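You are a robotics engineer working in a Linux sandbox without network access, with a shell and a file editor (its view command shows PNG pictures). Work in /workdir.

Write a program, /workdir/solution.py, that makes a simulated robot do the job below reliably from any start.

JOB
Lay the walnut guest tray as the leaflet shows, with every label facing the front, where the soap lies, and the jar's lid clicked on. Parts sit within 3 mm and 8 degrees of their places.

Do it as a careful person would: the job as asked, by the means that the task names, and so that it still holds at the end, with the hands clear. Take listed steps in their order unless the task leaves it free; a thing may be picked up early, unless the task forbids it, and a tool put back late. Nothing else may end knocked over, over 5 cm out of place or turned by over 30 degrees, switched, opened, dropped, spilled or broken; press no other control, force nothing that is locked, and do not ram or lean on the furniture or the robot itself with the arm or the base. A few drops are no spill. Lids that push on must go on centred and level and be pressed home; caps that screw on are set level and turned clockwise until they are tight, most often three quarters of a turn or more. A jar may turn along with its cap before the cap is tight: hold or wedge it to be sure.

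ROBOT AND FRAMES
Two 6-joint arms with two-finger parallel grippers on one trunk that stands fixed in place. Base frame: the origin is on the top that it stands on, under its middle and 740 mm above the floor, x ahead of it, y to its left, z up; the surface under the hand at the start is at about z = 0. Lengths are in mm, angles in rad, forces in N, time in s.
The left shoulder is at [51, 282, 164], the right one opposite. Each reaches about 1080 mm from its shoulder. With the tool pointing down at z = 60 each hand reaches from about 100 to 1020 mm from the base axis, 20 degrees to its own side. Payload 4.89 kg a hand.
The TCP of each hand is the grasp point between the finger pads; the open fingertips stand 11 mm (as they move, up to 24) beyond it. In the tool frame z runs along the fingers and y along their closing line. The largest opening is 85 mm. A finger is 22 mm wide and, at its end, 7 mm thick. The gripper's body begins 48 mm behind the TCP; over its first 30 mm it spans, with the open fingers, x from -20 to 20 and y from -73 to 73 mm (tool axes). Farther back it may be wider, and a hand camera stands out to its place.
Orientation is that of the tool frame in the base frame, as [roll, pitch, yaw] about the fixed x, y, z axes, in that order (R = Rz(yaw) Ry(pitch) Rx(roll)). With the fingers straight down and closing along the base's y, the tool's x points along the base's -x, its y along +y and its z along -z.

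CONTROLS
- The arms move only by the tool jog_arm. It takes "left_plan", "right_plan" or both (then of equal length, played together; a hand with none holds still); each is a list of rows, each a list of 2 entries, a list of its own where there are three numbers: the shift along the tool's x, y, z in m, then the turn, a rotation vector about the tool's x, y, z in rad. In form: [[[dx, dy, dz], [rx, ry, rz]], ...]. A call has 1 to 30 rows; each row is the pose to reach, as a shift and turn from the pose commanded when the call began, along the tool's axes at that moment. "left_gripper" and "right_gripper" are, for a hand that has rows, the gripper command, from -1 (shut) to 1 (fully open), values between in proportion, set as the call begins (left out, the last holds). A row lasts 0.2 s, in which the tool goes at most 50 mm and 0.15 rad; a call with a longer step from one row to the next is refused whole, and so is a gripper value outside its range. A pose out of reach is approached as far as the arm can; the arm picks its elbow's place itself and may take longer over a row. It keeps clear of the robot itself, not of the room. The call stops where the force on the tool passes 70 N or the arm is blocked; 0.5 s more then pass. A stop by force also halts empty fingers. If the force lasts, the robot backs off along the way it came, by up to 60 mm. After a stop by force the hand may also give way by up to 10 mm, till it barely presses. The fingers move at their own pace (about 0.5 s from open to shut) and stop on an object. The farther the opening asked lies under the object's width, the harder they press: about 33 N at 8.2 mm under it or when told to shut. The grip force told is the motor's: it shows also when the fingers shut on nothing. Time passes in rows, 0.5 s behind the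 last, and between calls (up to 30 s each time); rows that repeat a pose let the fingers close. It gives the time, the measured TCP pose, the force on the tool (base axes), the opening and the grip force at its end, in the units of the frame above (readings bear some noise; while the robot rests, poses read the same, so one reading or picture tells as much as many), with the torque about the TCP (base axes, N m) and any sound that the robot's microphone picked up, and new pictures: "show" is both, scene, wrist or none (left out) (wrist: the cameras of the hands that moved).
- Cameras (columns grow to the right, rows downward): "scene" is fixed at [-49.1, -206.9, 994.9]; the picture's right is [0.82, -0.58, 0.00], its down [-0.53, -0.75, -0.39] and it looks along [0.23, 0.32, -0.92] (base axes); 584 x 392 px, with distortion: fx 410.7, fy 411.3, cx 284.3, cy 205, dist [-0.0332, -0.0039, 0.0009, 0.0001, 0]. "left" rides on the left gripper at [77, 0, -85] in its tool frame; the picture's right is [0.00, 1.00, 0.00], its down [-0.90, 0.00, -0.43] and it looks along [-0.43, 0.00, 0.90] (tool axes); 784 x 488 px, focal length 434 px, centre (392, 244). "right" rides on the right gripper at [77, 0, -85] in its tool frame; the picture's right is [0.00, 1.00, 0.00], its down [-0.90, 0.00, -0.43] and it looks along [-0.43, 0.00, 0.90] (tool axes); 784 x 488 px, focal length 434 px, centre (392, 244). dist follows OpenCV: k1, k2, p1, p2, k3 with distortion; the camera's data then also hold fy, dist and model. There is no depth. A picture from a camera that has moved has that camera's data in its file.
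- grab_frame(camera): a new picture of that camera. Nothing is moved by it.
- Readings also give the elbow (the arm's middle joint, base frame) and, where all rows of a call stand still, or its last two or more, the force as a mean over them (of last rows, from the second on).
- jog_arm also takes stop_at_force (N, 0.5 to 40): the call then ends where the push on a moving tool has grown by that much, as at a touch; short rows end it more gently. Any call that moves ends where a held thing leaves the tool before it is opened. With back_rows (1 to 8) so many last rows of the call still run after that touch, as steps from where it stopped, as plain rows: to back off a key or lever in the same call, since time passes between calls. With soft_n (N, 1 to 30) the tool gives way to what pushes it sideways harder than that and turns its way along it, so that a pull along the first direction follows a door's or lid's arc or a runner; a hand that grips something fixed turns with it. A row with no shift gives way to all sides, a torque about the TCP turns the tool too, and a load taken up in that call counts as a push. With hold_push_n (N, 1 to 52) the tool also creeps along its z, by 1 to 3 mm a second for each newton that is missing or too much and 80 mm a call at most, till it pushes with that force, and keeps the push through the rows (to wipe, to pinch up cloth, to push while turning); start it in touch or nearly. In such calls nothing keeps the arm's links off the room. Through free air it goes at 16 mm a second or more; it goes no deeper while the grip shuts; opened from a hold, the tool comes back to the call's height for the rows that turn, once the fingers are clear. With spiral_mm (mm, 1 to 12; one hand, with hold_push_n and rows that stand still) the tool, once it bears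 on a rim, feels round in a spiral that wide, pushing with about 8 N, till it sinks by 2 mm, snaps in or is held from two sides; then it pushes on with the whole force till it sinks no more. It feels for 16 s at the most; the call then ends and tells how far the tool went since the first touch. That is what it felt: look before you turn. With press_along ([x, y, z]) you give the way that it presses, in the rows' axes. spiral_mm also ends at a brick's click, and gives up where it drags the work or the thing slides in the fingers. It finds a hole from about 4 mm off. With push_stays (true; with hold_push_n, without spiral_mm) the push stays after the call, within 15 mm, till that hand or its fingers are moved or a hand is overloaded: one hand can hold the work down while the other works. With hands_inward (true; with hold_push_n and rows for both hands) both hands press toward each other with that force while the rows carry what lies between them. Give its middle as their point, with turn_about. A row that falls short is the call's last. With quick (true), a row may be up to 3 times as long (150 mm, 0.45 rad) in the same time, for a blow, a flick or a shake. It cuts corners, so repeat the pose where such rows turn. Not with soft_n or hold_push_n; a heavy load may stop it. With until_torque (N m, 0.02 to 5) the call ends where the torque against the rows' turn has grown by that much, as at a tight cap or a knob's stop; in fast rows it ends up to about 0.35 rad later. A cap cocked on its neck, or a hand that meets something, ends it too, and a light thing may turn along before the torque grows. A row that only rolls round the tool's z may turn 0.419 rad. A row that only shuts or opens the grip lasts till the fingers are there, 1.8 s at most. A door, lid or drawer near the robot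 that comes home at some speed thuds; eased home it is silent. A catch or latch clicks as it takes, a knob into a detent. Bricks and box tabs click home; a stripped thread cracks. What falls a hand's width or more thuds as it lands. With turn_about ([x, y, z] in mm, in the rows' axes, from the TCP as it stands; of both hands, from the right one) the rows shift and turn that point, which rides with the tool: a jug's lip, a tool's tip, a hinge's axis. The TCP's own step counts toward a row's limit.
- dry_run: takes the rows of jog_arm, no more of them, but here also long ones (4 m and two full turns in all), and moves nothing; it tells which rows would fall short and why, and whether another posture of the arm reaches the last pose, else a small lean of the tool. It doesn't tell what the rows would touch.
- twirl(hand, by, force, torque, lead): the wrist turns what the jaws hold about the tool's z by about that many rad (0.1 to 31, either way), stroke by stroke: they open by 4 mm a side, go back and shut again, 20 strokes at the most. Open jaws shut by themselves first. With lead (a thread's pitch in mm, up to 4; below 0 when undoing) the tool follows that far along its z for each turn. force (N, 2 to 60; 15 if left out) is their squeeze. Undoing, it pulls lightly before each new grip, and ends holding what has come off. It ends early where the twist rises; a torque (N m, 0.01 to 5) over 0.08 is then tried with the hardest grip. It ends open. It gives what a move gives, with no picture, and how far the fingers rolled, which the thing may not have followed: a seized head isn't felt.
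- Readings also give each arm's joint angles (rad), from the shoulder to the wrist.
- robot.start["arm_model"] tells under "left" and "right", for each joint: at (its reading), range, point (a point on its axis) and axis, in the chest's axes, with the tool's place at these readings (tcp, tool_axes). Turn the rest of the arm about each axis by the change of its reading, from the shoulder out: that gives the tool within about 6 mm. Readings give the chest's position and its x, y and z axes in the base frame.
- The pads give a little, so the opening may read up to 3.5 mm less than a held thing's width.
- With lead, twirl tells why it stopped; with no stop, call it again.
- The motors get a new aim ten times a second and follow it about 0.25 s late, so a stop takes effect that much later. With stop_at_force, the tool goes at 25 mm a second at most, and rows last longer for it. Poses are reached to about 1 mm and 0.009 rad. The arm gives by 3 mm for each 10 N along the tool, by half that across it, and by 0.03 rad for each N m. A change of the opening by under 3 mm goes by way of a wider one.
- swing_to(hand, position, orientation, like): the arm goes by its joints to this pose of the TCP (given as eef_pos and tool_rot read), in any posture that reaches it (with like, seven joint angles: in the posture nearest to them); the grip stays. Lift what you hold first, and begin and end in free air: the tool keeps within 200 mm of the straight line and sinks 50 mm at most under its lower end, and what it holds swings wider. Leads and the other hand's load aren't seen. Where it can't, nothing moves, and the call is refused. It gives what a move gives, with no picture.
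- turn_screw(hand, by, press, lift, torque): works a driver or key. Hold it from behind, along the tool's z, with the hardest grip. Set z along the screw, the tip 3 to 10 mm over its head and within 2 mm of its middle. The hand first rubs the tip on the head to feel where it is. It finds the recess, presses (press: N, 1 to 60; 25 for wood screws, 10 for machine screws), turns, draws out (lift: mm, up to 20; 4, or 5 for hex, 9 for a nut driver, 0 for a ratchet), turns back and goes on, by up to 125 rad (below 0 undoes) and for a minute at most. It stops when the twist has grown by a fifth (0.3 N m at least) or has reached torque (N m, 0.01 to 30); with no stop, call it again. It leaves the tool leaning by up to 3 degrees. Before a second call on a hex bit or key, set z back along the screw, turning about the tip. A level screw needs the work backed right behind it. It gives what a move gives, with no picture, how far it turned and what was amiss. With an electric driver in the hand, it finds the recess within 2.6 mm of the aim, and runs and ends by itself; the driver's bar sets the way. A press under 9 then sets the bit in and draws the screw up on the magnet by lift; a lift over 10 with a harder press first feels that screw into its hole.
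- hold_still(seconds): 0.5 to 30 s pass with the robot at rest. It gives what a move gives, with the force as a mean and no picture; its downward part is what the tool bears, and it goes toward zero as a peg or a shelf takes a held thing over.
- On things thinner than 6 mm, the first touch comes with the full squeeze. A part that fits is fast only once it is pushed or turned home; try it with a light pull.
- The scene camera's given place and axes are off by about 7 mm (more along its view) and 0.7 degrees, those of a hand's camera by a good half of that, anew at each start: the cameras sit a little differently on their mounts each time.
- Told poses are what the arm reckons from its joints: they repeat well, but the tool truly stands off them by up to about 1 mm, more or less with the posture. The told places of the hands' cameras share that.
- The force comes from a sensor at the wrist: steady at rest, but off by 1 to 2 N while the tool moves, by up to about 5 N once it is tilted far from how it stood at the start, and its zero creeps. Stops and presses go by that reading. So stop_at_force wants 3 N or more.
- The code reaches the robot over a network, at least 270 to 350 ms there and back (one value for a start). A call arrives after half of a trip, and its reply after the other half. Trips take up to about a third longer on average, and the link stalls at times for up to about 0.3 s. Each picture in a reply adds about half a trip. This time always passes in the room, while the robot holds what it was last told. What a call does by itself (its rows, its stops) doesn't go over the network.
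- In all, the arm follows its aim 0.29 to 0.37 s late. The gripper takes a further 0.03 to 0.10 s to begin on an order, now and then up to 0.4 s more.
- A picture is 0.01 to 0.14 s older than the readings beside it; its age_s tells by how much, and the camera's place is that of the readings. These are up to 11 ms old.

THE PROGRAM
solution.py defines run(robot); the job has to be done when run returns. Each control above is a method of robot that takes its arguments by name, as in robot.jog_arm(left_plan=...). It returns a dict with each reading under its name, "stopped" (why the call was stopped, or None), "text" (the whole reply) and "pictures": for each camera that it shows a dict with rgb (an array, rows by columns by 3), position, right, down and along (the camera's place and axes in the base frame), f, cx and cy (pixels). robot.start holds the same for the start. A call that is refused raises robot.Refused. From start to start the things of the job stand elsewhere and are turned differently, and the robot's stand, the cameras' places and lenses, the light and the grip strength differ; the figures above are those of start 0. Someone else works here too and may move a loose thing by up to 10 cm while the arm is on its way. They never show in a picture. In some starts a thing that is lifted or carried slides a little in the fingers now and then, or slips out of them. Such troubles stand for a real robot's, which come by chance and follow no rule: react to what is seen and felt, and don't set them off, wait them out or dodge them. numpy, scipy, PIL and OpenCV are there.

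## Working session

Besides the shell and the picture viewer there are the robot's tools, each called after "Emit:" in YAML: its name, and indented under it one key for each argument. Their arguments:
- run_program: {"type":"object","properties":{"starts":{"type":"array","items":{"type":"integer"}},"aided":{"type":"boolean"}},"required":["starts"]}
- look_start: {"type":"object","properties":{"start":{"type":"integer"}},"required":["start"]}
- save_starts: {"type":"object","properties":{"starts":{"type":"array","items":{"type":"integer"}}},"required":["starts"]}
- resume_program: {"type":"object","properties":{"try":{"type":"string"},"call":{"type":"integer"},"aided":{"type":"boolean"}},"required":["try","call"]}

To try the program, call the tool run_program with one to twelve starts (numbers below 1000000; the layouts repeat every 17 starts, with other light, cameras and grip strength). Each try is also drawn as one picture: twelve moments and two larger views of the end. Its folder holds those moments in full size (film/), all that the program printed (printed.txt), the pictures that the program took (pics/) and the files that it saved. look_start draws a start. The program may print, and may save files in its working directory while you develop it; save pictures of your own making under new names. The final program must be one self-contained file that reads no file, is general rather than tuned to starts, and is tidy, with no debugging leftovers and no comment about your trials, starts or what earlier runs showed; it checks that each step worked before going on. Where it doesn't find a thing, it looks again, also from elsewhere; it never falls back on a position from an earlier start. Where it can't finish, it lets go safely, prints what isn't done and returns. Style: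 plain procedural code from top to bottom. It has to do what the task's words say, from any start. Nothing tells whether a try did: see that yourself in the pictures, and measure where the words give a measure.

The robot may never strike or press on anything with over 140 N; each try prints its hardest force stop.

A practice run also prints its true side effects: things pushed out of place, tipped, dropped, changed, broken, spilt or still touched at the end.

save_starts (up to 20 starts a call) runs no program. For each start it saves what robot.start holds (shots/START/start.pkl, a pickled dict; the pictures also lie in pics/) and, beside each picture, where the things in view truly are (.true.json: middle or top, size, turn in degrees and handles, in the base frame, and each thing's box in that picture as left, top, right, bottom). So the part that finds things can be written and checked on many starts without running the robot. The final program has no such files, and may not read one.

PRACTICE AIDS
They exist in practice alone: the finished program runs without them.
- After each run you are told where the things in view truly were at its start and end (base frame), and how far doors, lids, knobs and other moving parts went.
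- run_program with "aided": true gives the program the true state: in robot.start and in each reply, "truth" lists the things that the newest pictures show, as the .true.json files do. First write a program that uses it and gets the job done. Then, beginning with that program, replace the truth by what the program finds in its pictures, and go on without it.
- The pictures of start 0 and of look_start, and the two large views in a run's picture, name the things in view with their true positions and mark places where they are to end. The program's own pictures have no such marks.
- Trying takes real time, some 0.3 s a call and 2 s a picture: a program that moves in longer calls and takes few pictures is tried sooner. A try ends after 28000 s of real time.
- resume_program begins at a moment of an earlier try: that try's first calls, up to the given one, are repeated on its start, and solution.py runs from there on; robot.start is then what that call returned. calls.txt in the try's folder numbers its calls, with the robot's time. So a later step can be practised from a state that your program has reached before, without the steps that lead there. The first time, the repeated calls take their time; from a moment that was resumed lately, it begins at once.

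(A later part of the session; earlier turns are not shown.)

```bash
cd /workdir && sed -n 1,112p src/e_find.py
```

```text
# ---------------------------------------------------------------------------------- finding things

SIGHT_RANGE = 720.0
FAR_SLIDE = 10.0
EDGES_IF_FAINT = 0.66
SEARCH_STEP = dict.fromkeys(PARTS, 4.0) | {"tray": 12.0, "supply": 12.0, "leaflet": 16.0}
LOOKS_THE_SAME = {"lotion": 4, "rinse": 4, "tray": 1, "leaflet": 1, "jar": 0, "lid": 0}
FEATURES_NEEDED = dict.fromkeys(THINGS, (0.8, 0.25)) | {
    "leaflet": (0.7, 0.55), "tray": (0.85, 0.4), "supply": (0.75, 0.45), "lotion": (0.75, 0.3), "jar": (0.65, 0.5)}


def is_round(name):
    return LOOKS_THE_SAME.get(name) == 0


def middle_of(name, frame):
    return apply(frame, DRAWINGS[name][0][0].mean(0))


def turn_step(name):
    """The turn that moves a thing's far corners by about a search step."""
    return 0.25 if name in PARTS else 1.5 * SEARCH_STEP[name] / np.linalg.norm(DRAWINGS[name][0][0][:, :2], axis=1).max()


def sweep(view, name, frame, shifts, depths, blur):
    """How well a view shows a thing at `frame` moved by each of the shifts, give or take `blur` mm."""
    points, outward, colours = outline(view, name, frame, 80 if name in PARTS else 140)
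    if len(points) == 0:
        return np.zeros(len(shifts))
    across = project(view, points + outward)[0] - project(view, points)[0]
    across = across * blur + unit(across) * 1.2
    pixels, depth = project(view, points + shifts[:, None])
    limit = np.subtract(view["size"], 1)
    inner, outer = (np.clip(pixels + side * across + 0.5, 0, limit).astype(int) @ (1, view["size"][0]) for side in (-1, 1))
    column, row = np.moveaxis(np.clip(pixels / 4 + 0.5, 0, limit // 4).astype(int), -1, 0)
    seen = trust(view, outward) * (depth > 20) * (depth < depths[row, column] + 3)
    signal, matches = view["signal"].reshape(-1, 3), view["matches"].reshape(len(COLOUR_INDEX), -1)
    first, second = signal[inner], signal[outer]
    hollow = OUTWARD_RISE[colours] > 0
    contrast = np.where(hollow, (second - first)[..., 0], np.linalg.norm(first - second, axis=-1))
    contrast /= (first[..., 0] + second[..., 0]) / 2 + 25
    merit = (1 + 2 * hollow) * contrast / (np.abs(contrast) + 0.12) + matches[colours, inner] - 0.8 * matches[colours, outer]
    return (seen * merit).sum(1) / (0.6 * seen.sum(1) + 0.4 * trust(view, outward).sum())


def home_in(view, name, frame, depths, reach):
    """The best pose of a thing that may have moved on the level by `reach` mm and turned a little."""
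    round_and_upright = is_round(name) and abs(frame[2, 2]) > 0.99
    while reach > 1.5:
        step = reach / 3
        shifts = np.pad(np.mgrid[-3:4, -3:4].reshape(2, -1).T * step, ((0, 0), (0, 1)))
        turns = np.array([0] if round_and_upright else [0, -1, 1, -2, 2]) * turn_step(name) * step / SEARCH_STEP[name]
        middle = pose(middle_of(name, frame))
        frames = middle @ pose(yaw=turns) @ inverse(middle) @ frame
        scores = np.array([sweep(view, name, turned, shifts, depths, 0.6 * step) for turned in frames])
        turn, shift = np.unravel_index(np.argmax(scores - 1e-3 * np.linalg.norm(shifts, axis=1) / step), scores.shape)
        frame, reach = pose(shifts[shift]) @ frames[turn], step
    return frame


def ground(cell, name, spots):
    """The heights on which a thing would rest at these spots."""
    heights = np.zeros(len(spots))
    for base, half, height in (("supply", SUPPLY_HALF, SUPPLY_FLOOR), ("tray", TRAY_BLOCK[:2], TRAY_TOP)):
        if name in PARTS and base in cell["poses"]:
            heights[(np.abs(apply(inverse(cell["poses"][base]), spots)[:, :2]) < half).all(1)] = height
    return heights


def lying_ways(name):
    """The ways in which a part may lie after a fall, as (turn, how many headings look the same)."""
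    if is_round(name):
        return [(pose(pitch=np.pi / 2), 1), (pose(roll=np.pi), 0)]
    if name in LOOKS_THE_SAME:
        return [(pose(pitch=np.pi / 2), 1)]
    return [(pose(pitch=np.pi / 2), 2), (pose(roll=np.pi / 2), 2)]


def grounded(name, turn):
    """A turned part with its middle over the origin and its lowest point on the ground."""
    corners = apply(turn, hull_points(name))
    return pose(-np.r_[middle_of(name, turn)[:2], corners[:, 2].min()]) @ turn


def rests(name, toppled):
    """The ways in which a thing may stand or lie on a level top, as far as its outline tells them apart."""
    ways = [(np.eye(4), LOOKS_THE_SAME.get(name, 2))]
    for turn, sides in [(grounded(name, turn), sides) for turn, sides in lying_ways(name)] if toppled else ways:
        period = 2 * np.pi / max(sides, 1)
        for yaw in np.linspace(0, period, int(period / turn_step(name)) + 1 if sides else 1, endpoint=False):
            yield pose(yaw=yaw) @ turn


def proposals(cell, view, name, depths, toppled=False):
    """The most promising poses of a thing anywhere on the counter."""
    step, eye = SEARCH_STEP[name], camera_of(view)[:3, 3]
    spots = np.pad(np.mgrid[-260:620:step, -620:620:step].reshape(2, -1).T, ((0, 0), (0, 1)))
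    spots[:, 2] = ground(cell, name, spots)
    spots = spots[np.linalg.norm(spots - eye, axis=1) < (SIGHT_RANGE if name in PARTS and view["camera"] in HANDS else 2000)]
    patches = [(corners.mean(0), cv2.distanceTransform(np.uint8(view["matches"][COLOUR_INDEX[colour]] < 0.6), cv2.DIST_L2, 3))
               for corners, colour, _ in DRAWINGS[name] if colour in COLOURS]
    found = []
    for rest in rests(name, toppled):
        chosen = spots
        for middle, gaps in patches:
            pixels, depth = project(view, chosen + apply(rest, middle))
            column, row = np.clip(pixels, 0, np.subtract(view["size"], 1)).astype(int).T
            gap = (gaps[row, column] + np.linalg.norm(pixels - np.c_[column, row], axis=1)) * depth / view["focal"][0]
            near, hidden = gap < 3.5 * step, depth > depths[row // 4, column // 4]
            chosen = chosen[(depth > 20) & (near & ~hidden if name in PARTS else near | hidden & (middle is not patches[0][0]))]
```

```bash
cd /workdir && cat src/f_search.py src/c_camera.py
```

```text
# ---------------------------------------------------------------------------------- looking about

UNCALIBRATED, ON_TRAY, ON_SUPPLY, SCENE_CALIBRATED = 0.025, 0.004, 0.007, 0.006
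SEEN_FROM_A_HAND = 22.0


def counter_grid():
    x, y = np.mgrid[-130:480:25, -500:510:25].reshape(2, -1)
    points = np.c_[x, y, np.full(len(x), 25.0)]
    return points[distance(points, MAST + PEDESTALS["left"] + PEDESTALS["right"]) > 10]


def covered(cell, view, points):
    """At which of these points a part would show in the view, up to its top."""
    hiders = things(cell, [name for name in THINGS if name != "leaflet"])
    near = np.linalg.norm(points - camera_of(view)[:3, 3], axis=1) < SIGHT_RANGE - 60
    return near & in_sight(view, points, hiders, 25) & in_sight(view, points * (1, 1, 0) + (0, 0, 75), hiders, 10)


def look_closely(cell, name, frame, headings, bonus):
    """A view of a part from near by and from none of the earlier headings, to which it adds its own; or None."""
    corners, hiders = apply(frame, hull_points(name)), things(cell, [name])

    def heading(view):
        return unit(camera_of(view)[:3, 3] - corners.mean(0))

    def worth(view):
        share = in_sight(view, corners, hiders, 20).mean()
        novelty = min([np.linalg.norm(heading(view) - earlier) for earlier in headings] + [0.7])
        return (share > 0.55) * (2 + 2 * share + 1.5 * novelty - doubt_from(cell, view, name, frame) + bonus(view))

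    view = go_and_look(cell, [option for hand in calibrated_hands(cell) for option in viewpoints(
        cell, hand, corners.mean(0), (220, 280, 350, 440))], worth)
    headings += [heading(view)] if view else []
    return view


def puzzle_out(cell, name, hint):
    """Find from several close views how a fallen part lies at a hint of it, if it is there."""
    views, headings, hiders = [], [], things(cell, [name])
    for _ in range(5):
        view = look_closely(cell, name, hint, headings, lambda view: 0.6 * (bool(views) and view["camera"] == views[0]["camera"]))
        views += [view] if view else []
        if len(views) >= 3:
            frame, lead = best_attitude(cell, views, name, middle_of(name, hint))
            seen, edges, colour = np.median([judge(view, name, fit([view], name, frame, hiders, (1, 1, 1, 0.01, 0.01, 0.01)), hiders)
                                             for view in views], axis=0)
            if seen < 0.4 or edges < FEATURES_NEEDED[name][0] - 0.1 or colour < FEATURES_NEEDED[name][1]:
                return
            if lead > 0.06 or name not in LOOKS_THE_SAME:
                break
    if len(views) >= 3 and has_room(cell, name, frame):
        frames = frame @ twins(name) if "label" in PARTS[name] else frame[None]
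        likeness = np.einsum("kij,ij->k", frames[:, :3, :3], cell["last seen"].get(name, np.eye(4))[:3, :3])
        set_pose(cell, name, levelled(cell, name, frames[likeness.argmax()]), 2.0)


def follow_hint(cell, name, least, tried):
    """Go after the best hint of a fallen part, if it has this much promise and lies at none of the spots tried."""
    for promise, hint in sorted(cell["hints"][name], key=lambda entry: -entry[0]):
        if promise > least and all(np.linalg.norm(middle_of(name, hint) - spot) > 20 for spot in tried):
            tried.append(middle_of(name, hint))
            puzzle_out(cell, name, hint)
            return


def search(cell, names):
    """Look over the counter, first where they were last seen, until a hand's camera has shown these things."""
    points = counter_grid()
    weights = np.ones(len(points))
    for name in names:
        if name in cell["last seen"]:
            weights += 100 * np.exp(-(np.linalg.norm(points[:, :2] - cell["last seen"][name][:2, 3], axis=1) / 130) ** 2)
            cell["unseen"] = points[weights > 40]
    tried = {name: [] for name in names}
    for attempt in range(16):
        for name in names:
            if name in cell["fallen"] and name not in cell["poses"]:
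                follow_hint(cell, name, 1.95 - 0.04 * attempt, tried[name])
        missing = [name for name in names if name not in cell["poses"]]
        vague = [name for name in names if name in PARTS and name not in missing and cell["doubts"][name] > SEEN_FROM_A_HAND]
        if not missing and not (vague and attempt < 8):
            break
        if attempt == 10:
            cell["unseen"], cell["stops"] = points[:0], {}
        if attempt == 8:
            cell["fallen"].update(name for name in missing if name in PARTS)
        if "leaflet" in cell["poses"]:
            cell["floor"] = OVER_THINGS
        weights *= distance(points, things(cell, ["tray", "supply"])) > 0
        spots = np.vstack([points] + [middle_of(name, cell["poses"][name]) for name in vague])
        shares = np.r_[weights / weights.sum() * (4 if missing else 0), np.full(len(vague), 1.0)]
        options = overlooks(cell, "left") + overlooks(cell, "right")
        if attempt > 1:
            options += [option for hand in HANDS for option in viewpoints(
                cell, hand, spots[cell["random"].choice(len(spots), p=shares / shares.sum())], (380, 450))]
        view = go_and_look(cell, options, lambda view: shares[covered(cell, view, spots)].sum())
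        if view is not None:
            weights[covered(cell, view, points)] *= 0.2
            cell["unseen"] = cell["unseen"][~covered(cell, view, cell["unseen"])]
    cell["unseen"] = points[:0]
    return all(name in cell["poses"] for name in names)


def share_in_sight(cell, view, name, frame, border=4):
    return in_sight(view, outline(view, name, frame, 40)[0], things(cell, [name]), border).sum() / 40


def solve_mount(cell, views, name):
    """The mount of a camera and the pose of a thing with which all its views of that thing agree."""
    known, doubt, hiders = cell["poses"][name], cell["doubts"][name], things(cell, [name])
    spread = np.array([doubt, doubt, 0.5, 0.001, 0.001, doubt / 100, 5, 5, 5, 0.012, 0.012, 0.012])
    change, prior = np.zeros(12), np.diag(4 / spread ** 2)
    seen = [fit([view], name, view["shown"][name]["fitted"], hiders, (10, 10, 10, 0.03, 0.03, 0.1)) for view in views]
    terms = [edge_terms(view, name, frame, hiders, 1.5) for view, frame in zip(views, seen)]
    for _ in range(4):
        normal, right, misses = prior.copy(), -prior @ change, []
        for view, fitted, (points, gradients, _, weights) in zip(views, seen, terms):
            frame, camera = known @ nudge(change[:6]), view["told"] @ nudge(change[6:])
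            apart = apply(camera @ inverse(camera_of(view)), points) - apply(frame @ inverse(fitted), points)
            offsets = (apart * gradients).sum(1)
            rows = np.c_[by_change(frame, points, gradients), -by_change(camera, points, gradients)]
            normal += rows.T * weights @ rows / 8
            right += rows.T * weights @ offsets / 8
            misses.append(np.sqrt(np.average(offsets ** 2, weights=weights + 1e-9)))
        change += np.linalg.solve(normal, right)
    return nudge(change[6:]), known @ nudge(change[:6]), np.array(misses)


def calibrate(cell, hand, name, error):
    """Find how a hand's camera sits on its mount, from views of one of the trays with the hand turned differently."""
    if name not in cell["poses"] or (hand, name) in cell["given up"]:
        return False
    views, headings = [], []

    def worth(view):
        share, eye = share_in_sight(cell, view, name, cell["poses"][name]), camera_of(view)
        novelty = min([np.linalg.norm(eye[:3, 0] - heading) for heading in headings] + [1.5])
        return (share > 0.55) * (2 + 2 * share + novelty - np.linalg.norm(eye[:3, 3] - cell["poses"][name][:3, 3]) / 300)

    for _ in range(7):
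        view = go_and_look(cell, viewpoints(cell, hand, middle_of(name, cell["poses"][name]), (200, 250, 310, 400)), worth)
        if view is None:
            return False
        headings.append(camera_of(view)[:3, 0])
        if name in view["shown"]:
            views.append(view)
        if len(views) >= 4:
            mount, frame, misses = solve_mount(cell, views, name)
            if misses.max() < 1.5:
                cell["mounts"][hand][:], cell["errors"][hand] = mount, error
                set_pose(cell, name, flattened(name, cell["poses"][name], frame), 300 * error)
                for view in views:
                    study(cell, view)
                return True
            del views[misses.argmax()]
    cell["given up"].add((hand, name))
    return False


def calibrate_hands(cell):
    """Calibrate each hand's camera that still needs it and now can be."""
    for hand in sorted(HANDS, key=lambda hand: cell["poses"]["tray"][1, 3] * MIRROR[hand][1]):
        if cell["errors"][hand] > ON_TRAY and not calibrate(cell, hand, "tray", ON_TRAY):
            if cell["errors"][hand] > ON_SUPPLY:
                calibrate(cell, hand, "supply", ON_SUPPLY)


def calibrated_hands(cell):
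    return [hand for hand in HANDS if cell["errors"][hand] < UNCALIBRATED] or HANDS


def overview(cell):
    """A look from the scene camera with the arms raised, which calibrates it once the guest tray's pose is sure."""
    for hand in HANDS:
        stand_upright(cell, hand)
    view = look(cell, "scene")
    if cell["errors"]["scene"] > SCENE_CALIBRATED and "tray" in view["shown"] and cell["doubts"]["tray"] < 3:
        cell["mounts"]["scene"][:], cell["errors"]["scene"] = solve_mount(cell, [view], "tray")[0], SCENE_CALIBRATED
        study(cell, view)


def sharpen(cell, name):
    """Look from a hand at a large thing, as long as its pose is in doubt."""
    for _ in range(2):
        if cell["doubts"].get(name, 0) > 5:
            frame = cell["poses"][name]
            options = [option for hand in calibrated_hands(cell)
                       for option in overlooks(cell, hand) + viewpoints(cell, hand, middle_of(name, frame), (330, 450))]
            go_and_look(cell, options, lambda view: 6 * share_in_sight(cell, view, name, frame) - 3)


def label_odds(cell, views, name):
    """For each of a part's twin poses, the evidence that it is the true one."""
    frames = cell["poses"][name] @ twins(name)
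    odds = np.array([label_evidence(cell, views, name, frame) for frame in frames])
    return odds - (0.15 * (np.arange(4) > 0) if name in cell["fallen"] else 2 * (frames[:, 2, 2] < 0))


def examine(cell, name, taker):
    """Look at a part from close by, best with the hand that is to take it, until its pose and its label's side are certain."""
    views, headings, labelled = [], [], "label" in PARTS[name]
    for attempt in range(10):
        if name not in cell["poses"] and not search(cell, [name]):
            raise Trouble("the %s is nowhere to be seen" % name)
        frame = cell["poses"][name]
        views = [view for view in views if np.linalg.norm(
            middle_of(name, view["shown"][name]["frame"]) - middle_of(name, frame)) < 6]
        odds = label_odds(cell, views, name) if labelled else np.ones(1)
        certain = not labelled or odds.max() > 0.5 or np.sort(odds)[-2] < -0.4 < odds.max()
        if len(views) >= 2 and (certain or attempt > 6):
            fitted = fit(views[-3:], name, frame, things(cell, [name]), (4, 4, 0.1, 0.002, 0.002, 0.1))
            set_pose(cell, name, flattened(name, frame, fitted), 1.0)
            if labelled:
                cell["poses"][name] = cell["poses"][name] @ twins(name)[label_odds(cell, views, name).argmax()]
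            cell["examined"].add(name)
            return
        unknown = [] if certain else [frame @ twin for twin, odd in zip(twins(name), odds) if odd > -0.4]
        view = look_closely(cell, name, frame, headings, lambda view: 0.6 * (view["camera"] == taker) + sum(
            label_in_sight(cell, view, name, side)[1] for side in unknown))
        if view is None:
            break
        if name in view["shown"]:
            views.append(view)
        elif len(headings) % 3 == 0 and len(views) < 2:
            cell["fallen"].add(name)
            lose(cell, name, frame)
    raise Trouble("the %s does not show clearly" % name)


# ---------------------------------------------------------------------------------- cameras

MOUNT = pose((77, 0, -85), pitch=-0.4445) @ pose(yaw=np.pi / 2)
PICTURE_SIZE = (784, 488)


def finger_solids(tool, opening, swell):
    side, tip = opening / 2, tip_reach(opening)
    return [solid(tool @ pose((0, sign * y, 0)), block, swell) for sign in (-1, 1) for y, block in (
        (side + 6.5, (11, 6.5, tip - 40, tip, 0)), (side + 16, (19, 18, -90, tip - 36, 0)))]


def camera_of(view):
    """A view's camera pose, corrected by what is known of its mount."""
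    return view["told"] @ view["mount"]


def project(view, points, camera=None):
    """Pixel positions and depths of points."""
    camera = camera_of(view) if camera is None else camera
    local = (points - camera[:3, 3]) @ camera[:3, :3]
    depth = local[..., 2]
    x, y = (np.clip(local[..., k] / np.maximum(depth, 1e-3), -2, 2) for k in (0, 1))
    if view["dist"] is not None:
        k1, k2, p1, p2, k3 = view["dist"]
        r2 = x * x + y * y
        gain = 1 + r2 * (k1 + r2 * (k2 + r2 * k3))
        x, y = x * gain + 2 * p1 * x * y + p2 * (r2 + 2 * x * x), y * gain + p1 * (r2 + 2 * y * y) + 2 * p2 * x * y
    return np.stack([x, y], -1) * view["focal"] + view["centre"], depth


def first_hit(eye, rays, solids):
    """At what multiple of its length each ray from the eye first meets a solid."""
    nearest = np.full(len(rays), 1e6)
    slabs = np.array([[1, 0, 0], [0, 1, 0], [0, 0, 1], [0.7071, 0.7071, 0], [0.7071, -0.7071, 0]])
    for frame, half, corner, swell in solids:
        diagonal = 0.7071 * (half[0] + half[1] - 2 * corner) + corner
        reach = np.r_[half, diagonal, diagonal][:, None] + swell
        axes = slabs @ frame[:3, :3].T
        start, pace = axes @ (eye - frame[:3, 3])[:, None], axes @ rays.T + 1e-9
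        first, second = (-reach - start) / pace, (reach - start) / pace
        enter, leave = np.minimum(first, second).max(0), np.maximum(first, second).min(0)
        nearest = np.where((enter < leave) & (enter > 0), np.minimum(nearest, enter), nearest)
    return nearest


def blocked(eye, points, solids):
    """Which of the points are hidden from the eye."""
    return first_hit(eye, points - eye, solids) < 0.995


def depth_picture(view, solids):
    """The depth of the nearest solid at every fourth pixel; none at all along the picture's border."""
    (fx, fy), (cx, cy), camera = view["focal"], view["centre"], camera_of(view)
    pixels = np.dstack(np.meshgrid(*(np.arange(0.0, size, 4) for size in view["size"])))
    flat = cv2.undistortPoints(pixels.reshape(-1, 1, 2), np.array([[fx, 0, cx], [0, fy, cy], [0, 0, 1.0]]), view["dist"])
    depths = first_hit(camera[:3, 3], np.c_[flat[:, 0], np.ones(len(flat))] @ camera[:3, :3].T, solids)
    return np.pad(depths.reshape(pixels.shape[:2])[1:-1, 1:-1], 1)


def in_sight(view, points, solids=(), border=4):
    pixels, depth = project(view, points)
    seen = (depth > 20) & (pixels > border).all(1) & (pixels < np.subtract(view["size"], border + 1)).all(1)
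    seen[seen] = ~blocked(camera_of(view)[:3, 3], points[seen], view["blockers"] + list(solids))
    return seen


def robot_blockers(cell, hand, joints, opening):
    """The parts of the robot that may hide things from a camera."""
    solids = MAST + PEDESTALS["left"] + PEDESTALS["right"]
    for other in HANDS:
        if other == hand:
            tool, capsules = links(hand, joints)
            solids += [rod(a[0], b[0], radius) for a, b, radius in capsules[:4]]
            solids += finger_solids(tool[0], opening, 1.5 if cell["errors"][hand] < 0.01 else 5.0)
        else:
            solids += arm_solids(other, joints_now(cell, other))
    return solids


def new_view(cell, name, picture):
    """A picture with its camera's data, and what of the robot stood in it."""
    told = np.eye(4)
    told[:3] = np.c_[picture["right"], picture["down"], picture["along"], picture["position"]]
    joints, opening = (joints_now(cell, name), opening_now(cell, name)) if name in HANDS else (None, None)
    return dict(camera=name, rgb=picture["rgb"], size=picture["rgb"].shape[1::-1], told=told, mount=cell["mounts"][name],
                focal=np.array([picture["f"], picture.get("fy", picture["f"])]),
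                centre=np.array([picture["cx"], picture["cy"]]) - 0.5,
                dist=np.array(picture["dist"], float) if "dist" in picture else None,
                tool=tool_now(cell, name) if name in HANDS else None,
                blockers=robot_blockers(cell, name, joints, opening), shown={})


def snap(cell, name):
    """A new view from a camera at rest."""
    cell["reading"] = cell["robot"].hold_still(seconds=0.5)
    return new_view(cell, name, cell["robot"].grab_frame(camera=name)["pictures"][name])


def planned_view(cell, hand, joints):
    """The geometry of the view that a hand would have in a posture."""
    return dict(camera=hand, told=links(hand, joints)[0][0] @ MOUNT, mount=np.eye(4), size=PICTURE_SIZE, focal=434.0,
                centre=np.divide(PICTURE_SIZE, 2), dist=None, blockers=robot_blockers(cell, hand, joints, FULL_OPENING))


def viewpoints(cell, hand, target, ranges):
    """Clear postures in which the hand's camera has the target near its middle."""
    grid = np.array(list(itertools.product(np.radians(np.arange(0, 360, 20)), (-0.3, 0.0, 0.3, 0.55), (-0.25, 0.05), ranges)))
    turns = pose(yaw=grid[:, 0], pitch=-grid[:, 1]) @ DOWN
    aim = MOUNT[:3, 3] + grid[:, 3:] * (np.cos(grid[:, 2:3]) * MOUNT[:3, 2] + np.sin(grid[:, 2:3]) * MOUNT[:3, 1])
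    joints, reachable = postures(hand, pose(target) @ turns @ pose(-aim), swing_range(cell, hand))
    return clear_postures(cell, hand, joints[reachable])


def overlooks(cell, hand):
    """Clear postures in which the hand's camera is high above the counter."""
    low, high = np.clip(swing_range(cell, hand), -0.8, 1.9)
    joints = cell["random"].uniform(
        (low, -0.3, 0.9, -0.5, 0.9, -2.9), (max(low, high), 0.7, 1.9, 0.6, 2.25, 2.9), (200, 6))
    joints[:, 3] = joints[:, 1] + joints[:, 2] - joints[:, 3]
    return clear_postures(cell, hand, joints)


def clear_postures(cell, hand, joints):
    if len(joints):
        joints = joints[clearance(hand, joints, FULL_OPENING, room_of(cell), None, cell["floor"]) > TRAVEL_GAP + 2]
    return [(hand, row) for row in joints]


def go_and_look(cell, options, worth):
    """Take a view in one of the (hand, posture) options, where `worth(view)` is high and the way is short."""
    rated = []
    for index in cell["random"].permutation(len(options))[:200]:
        hand, joints = options[index]
        value = worth(planned_view(cell, hand, joints))
        if value > 0:
            rated.append((length_of([joints_now(cell, hand), joints]) / 3000 - value, hand, joints))
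    rated.sort(key=lambda option: option[0])
    roomy = ((hand, joints) for _, hand, joints in rated if stand_by(cell, hand, joints[None], FULL_OPENING))
    for hand, joints in itertools.islice(roomy, 6):
        if travel(cell, hand, links(hand, joints)[0], FULL_OPENING):
            return look(cell, hand)
    return None
```

```bash
cd /workdir && cat src/h_handle.py
```

```text
# ---------------------------------------------------------------------------------- handling

PATIENCE = 3000.0
SQUEEZE = 9.0
LAST_LOOK = 45.0
TOLERANCE, TURN_TOLERANCE = 3.0, np.radians(8)


def downward(cell, hand):
    """Straight down, in the tool's axes."""
    return (-tool_now(cell, hand)[2, :3]).tolist()


def descend(cell, hand, goal):
    """Go to a pose among the things, where nothing should be touched."""
    if slide(cell, hand, goal, stop_at_force=8):
        raise Trouble("the %s hand met something" % hand)


def take(cell, plan):
    """Grip a part as planned, if it is still where it was, and lift it."""
    name, hand, grip, width = plan["name"], plan["hand"], plan["grip"], plan["width"]
    planned = cell["poses"][name]

    def gap_at(frame):
        return grip_gaps(cell, hand, name, frame, grip[None], np.array([width]))[0]

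    opening = width + np.clip(FINGER_PLAY + 2 * (gap_at(planned) - 3), FINGER_PLAY, WIDE_PLAY)
    cell["failed"].setdefault(name, []).append((hand, planned @ grip))
    if not travel(cell, hand, column(planned @ grip, name, planned), opening):
        raise Trouble("there is no clear way to the %s" % name)
    for height in (LAST_LOOK, 0):
        look(cell, hand)
        frame = cell["poses"].get(name)
        if name not in cell["examined"] or gap_between(name, planned, frame) > 6:
            cell["examined"].discard(name)
            raise Trouble("the %s has been moved" % name)
        if gap_at(frame) < 0:
            raise Trouble("there is too little room beside the %s" % name)
        descend(cell, hand, raised(frame @ grip, height))
    settle(cell, hand, frame @ grip)
    in_hand = inverse(tool_now(cell, hand)) @ frame
    set_opening(cell, hand, width - SQUEEZE, 5)
    if abs(opening_now(cell, hand) - width + 1) > 3.5:
        set_opening(cell, hand, max(opening, opening_now(cell, hand) + FINGER_PLAY))
        cell["examined"].discard(name)
        raise Trouble("the fingers did not close on the %s" % name)
    cell["failed"][name].pop()
    cell["stops"].clear()
    cell["held"][hand], cell["last seen"][name] = (name, in_hand), cell["poses"].pop(name)
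    rise(cell, hand)


def carry(cell, hand, goal):
    """Bring a held part over a pose; gives the turn with which it came, as a round part may have any, or None."""
    name, in_hand = cell["held"][hand]
    width = held_width(cell, hand)
    turns = pose(yaw=ROUND_TURNS if is_round(name) else np.zeros(1))
    choice = turns @ inverse(in_hand)
    gaps = grip_gaps(cell, hand, name, goal, choice, np.full(len(turns), width))
    for index in np.argsort(-gaps)[:np.count_nonzero(gaps > 0.5)]:
        if travel(cell, hand, column(goal @ choice[index], name, goal)):
            return turns[index]
        cell["failed"].setdefault(name, []).append((hand, goal @ choice[index]))
    return None


def let_go(cell, hand, frame):
    """Open the fingers round a part that rests at `frame`, and leave it."""
    name, width = cell["held"][hand][0], held_width(cell, hand)
    cell["held"][hand] = None
    set_pose(cell, name, frame, 2.0)
    set_opening(cell, hand, width + FINGER_PLAY)
    rise(cell, hand)


def set_down(cell, hand, spot):
    """Stand a held part on a free spot, if there is a way there."""
    turn = carry(cell, hand, spot)
    if turn is None:
        return False
    look(cell, hand)
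    name, in_hand = cell["held"][hand]
    tool = spot @ turn @ inverse(in_hand)
    slide(cell, hand, raised(tool, 8), stop_at_force=4) or slide(cell, hand, raised(tool, -10), 2.0, stop_at_force=4)
    let_go(cell, hand, spot @ turn)
    if name not in look(cell, hand)["shown"]:
        cell["fallen"].add(name)
    if name in cell["fallen"] and (spot[2, 2] > 0.7 or is_round(name)):
        cell["examined"].discard(name)
    return True


def aim(cell, hand, turn):
    """The tool's pose that puts a held part in its place, from one picture of both the part and the guest tray."""
    name, before = cell["held"][hand]
    view = look(cell, hand)
    in_hand = cell["held"][hand][1]
    if gap_between(name, before, in_hand) > FAR_SLIDE:
        raise Trouble("the %s has slid too far in the fingers" % name)
    if name not in view["shown"] and name not in cell["gripped anew"]:
        cell["gripped anew"].add(name)
        raise Trouble("the %s does not show between the fingers" % name)
    follow_tray(cell, view)
    return place_of(cell, name) @ turn @ inverse(in_hand)


def put_in_place(cell, hand):
    """Lower a held part into its place; if it lands on the rim, push it in, or else feel for the hole."""
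    name = cell["held"][hand][0]
    depth = LID_PLUG if name == "lid" else TRAY_TOP - POCKET_FLOOR
    for _ in range(3):
        expected = place_of(cell, name)
        turn = carry(cell, hand, expected)
        if turn is None:
            raise Trouble("there is no clear way to the place of the %s" % name)
        tool = aim(cell, hand, turn)
        if gap_between(name, expected, place_of(cell, name)) < 6:
            break

    def is_in():
        return tool_now(cell, hand)[2, 3] - tool[2, 3] < 0.55 * depth

    for radius in (3, 4, 6):
        descend(cell, hand, raised(tool, depth + 6))
        tool = aim(cell, hand, turn)
        settle(cell, hand, raised(tool, depth + 4))
        slide(cell, hand, raised(tool, -9), 2.0, stop_at_force=4)
        for feeling in ({}, {"spiral_mm": radius}):
            if not is_in():
                jog(cell, hand, [tool_now(cell, hand)] * 4, hold_push_n=8, press_along=downward(cell, hand), **feeling)
        if is_in():
            let_go(cell, hand, place_of(cell, name) @ turn)
            cell["placed"].add(name)
            return
    cell["failed"].setdefault(name, []).append((hand, tool))
    raise Trouble("the %s does not go into its place" % name)


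def is_in_place(cell, view, name):
    """Whether a view shows a laid part in its place, with its label to the front; None if it cannot tell."""
    goal, hiders = place_of(cell, name), things(cell, [name])
    if judge(view, name, goal, hiders)[0] < 0.35:
        return None
    frame = fit([view], name, goal, hiders, (1, 1, 2, 0.01, 0.01, 0.02), None, (6, 5, 4, 3, 2, 2))
    _, edges, colour = judge(view, name, frame, hiders)
    error = change_of(inverse(goal) @ frame)
    if "label" in PARTS[name] and label_evidence(cell, [view], name, frame) < -0.6:
        return False
    if edges > 0.6 and np.linalg.norm(error[:3]) < TOLERANCE and np.linalg.norm(error[3:]) < TURN_TOLERANCE:
        return True
    return False if edges < 0.45 or colour < 0.1 or np.linalg.norm(error[:3]) > 1.5 * TOLERANCE else None


def confirm(cell, names, view=None):
    """Look until each of these laid parts is seen in its place, or twice seen not to be; those count as lost."""
    votes, headings = dict.fromkeys(names, 0), []
    for _ in range(6):
        if view:
            follow_tray(cell, view)
        for name in list(votes) if view else []:
            verdict = is_in_place(cell, view, name)
            votes[name] += verdict is False
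            if votes[name] == 2:
                lose(cell, name, place_of(cell, name))
            if verdict or votes[name] == 2:
                del votes[name]
        if not votes:
            return
        frames = {name: place_of(cell, name) for name in votes}
        middle = np.mean([middle_of(name, frame) for name, frame in frames.items()], axis=0)

        def worth(view):
            shares = [in_sight(view, apply(frame, hull_points(name)), things(cell, [name])).mean() + (
                label_in_sight(cell, view, name, frame)[1] if "label" in PARTS[name] else 0) for name, frame in frames.items()]
            ray = unit(camera_of(view)[:3, 3] - middle)
            return 2 * np.mean(shares) + 2 * min([np.linalg.norm(ray - heading) for heading in headings] + [0.5])

        hands = [hand for hand in HANDS if cell["errors"][hand] == min(cell["errors"].values())] or HANDS
        view = go_and_look(cell, [option for hand in hands for option in viewpoints(cell, hand, middle, (260, 330))], worth)
        headings += [unit(camera_of(view)[:3, 3] - middle)] if view else []


def press_lid(cell):
    """Press the lid home with shut fingertips on its middle, until it clicks."""
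    lid = place_of(cell, "lid")
    yaw, tilt = np.array(list(itertools.product(np.arange(16) * np.pi / 8, TILTS[:5]))).T
    tips = np.c_[11 * np.sign(tilt), np.zeros(len(tilt)), np.full(len(tilt), -tip_reach(0))]
    choice = pose((0, 0, PARTS["lid"]["blocks"][0][3] + 5), yaw, tilt) @ DOWN @ pose(tips)
    options = [(3 / gap + 4 * tilt[index] ** 2 + length_of([joints_now(cell, hand), solve(hand, lid @ choice[index])[0][0]]) / 5000,
                hand, index) for hand in HANDS
               for index, gap in enumerate(grip_gaps(cell, hand, "lid", lid, choice, np.zeros(len(choice)))) if gap > GRIP_GAP]
    for _, hand, index in sorted(options)[:12]:
        if not travel(cell, hand, column(lid @ choice[index], "lid", lid), 0):
            continue
        descend(cell, hand, raised(lid @ choice[index], 6))
        slide(cell, hand, raised(lid @ choice[index], -9), 2.0, stop_at_force=4)
        for push in (10, 15, 22, 30, 40):
            jog(cell, hand, [tool_now(cell, hand)] * 4, hold_push_n=push, press_along=downward(cell, hand))
            if has_clicked(cell) and push > 10:
                break
        rise(cell, hand)
        return


def has_clicked(cell):
    return any("snap" in sound or "click" in sound for sound in cell["heard"])


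def recover(cell):
    """After trouble: both hands empty and above the things."""
    for hand in HANDS:
        try:
            rise(cell, hand)
            if cell["held"][hand]:
                name, in_hand = cell["held"][hand]
                if not any(set_down(cell, hand, spot) for spot in free_spots(cell, name) + [cell["last seen"][name]]):
                    slide(cell, hand, raised(tool_now(cell, hand), -1.5 * HOVER), 5.0, stop_at_force=4)
                    let_go(cell, hand, tool_now(cell, hand) @ in_hand)
                    lose(cell, name, cell["poses"][name])
        except (Trouble, cell["robot"].Refused) as trouble:
            print("while recovering:", trouble)


def move(cell, plan):
    """Take a part as planned, and lay it in its place or stand it on the plan's spot."""
    take(cell, plan)
    if "spot" not in plan:
        cell["heard"].clear()
        put_in_place(cell, plan["hand"])
        confirm(cell, [plan["name"]], look(cell, plan["hand"]))
    elif not set_down(cell, plan["hand"], plan["spot"]):
        raise Trouble("there is no clear way to set the %s down" % plan["name"])


def lay(cell, name):
    """Bring one part to its place, in as many moves as that takes."""
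    for _ in range(20):
        if name in cell["placed"] or (name == "lid" and "jar" not in cell["placed"]) or cell["reading"]["clock"] > PATIENCE:
            return
        try:
            lost = [part for part in PARTS if part not in cell["poses"] and part not in cell["given up"]]
            if not search(cell, lost):
                cell["given up"].update(part for part in lost if part not in cell["poses"])
            if name not in cell["poses"]:
                return
            calibrate_hands(cell)
            plan = plan_move(cell, name) or plan_clearing(cell, name) or dict(name=name, hand=None)
            if plan["name"] not in cell["examined"]:
                examine(cell, plan["name"], plan["hand"])
            elif plan["hand"]:
                move(cell, plan)
            elif cell["failed"].pop(name, None) or cell["stops"]:
                cell["stops"].clear()
            else:
                return
        except (Trouble, cell["robot"].Refused) as trouble:
            print("trying again:", trouble)
            recover(cell)


def survey(cell):
    """Find all the things and calibrate the cameras; tells whether the guest tray was found."""
    study(cell, new_view(cell, "scene", cell["robot"].start["pictures"]["scene"]))
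    overview(cell)
    search(cell, THINGS)
    if "tray" not in cell["poses"]:
        return False
    cell["floor"] = OVER_THINGS
    cell["stood"] = [frame[:2, 3] for frame in cell["poses"].values()]
    calibrate_hands(cell)
    overview(cell)
    for name in ("leaflet", "supply"):
        sharpen(cell, name)
    return True


def new_cell(robot):
    cameras = HANDS + ("scene",)
    return {"robot": robot, "reading": robot.start, "heard": [], "random": np.random.default_rng(0),
            "mounts": {camera: np.eye(4) for camera in cameras}, "errors": dict.fromkeys(cameras, UNCALIBRATED),
            "tints": {camera: [] for camera in cameras}, "floor": LEAFLET_TOP + 20, "unseen": counter_grid(),
            "poses": {}, "doubts": {}, "last seen": {}, "failed": {}, "held": dict.fromkeys(HANDS),
            "hints": {name: [] for name in PARTS}, "trails": {hand: [] for hand in HANDS}, "stops": {},
            "fallen": set(), "examined": set(), "placed": set(), "gripped anew": set(), "given up": set()}


def run(robot):
    cell, clicked = new_cell(robot), False
    try:
        for _ in range(3 if survey(cell) else 0):
            for name in PARTS:
                if name not in cell["placed"]:
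                    lay(cell, name)
            if "lid" in cell["placed"] and not clicked:
                press_lid(cell)
                clicked = has_clicked(cell)
            hidden = {"jar"} if "lid" in cell["placed"] else set()
            confirm(cell, [name for name in PARTS if name in cell["placed"] - hidden])
            clicked &= "lid" in cell["placed"]
            if clicked and len(cell["placed"]) == len(PARTS):
                break
        for hand in HANDS:
            stand_upright(cell, hand)
    except (Trouble, robot.Refused) as trouble:
        print("stopping:", trouble)
        recover(cell)
    undone = ["the %s is not in its place" % name for name in PARTS if name not in cell["placed"]]
    undone += [] if clicked else ["the lid is not clicked on"]
    print("Not done: " + "; ".join(undone) if undone else "The guest tray is laid.")
```

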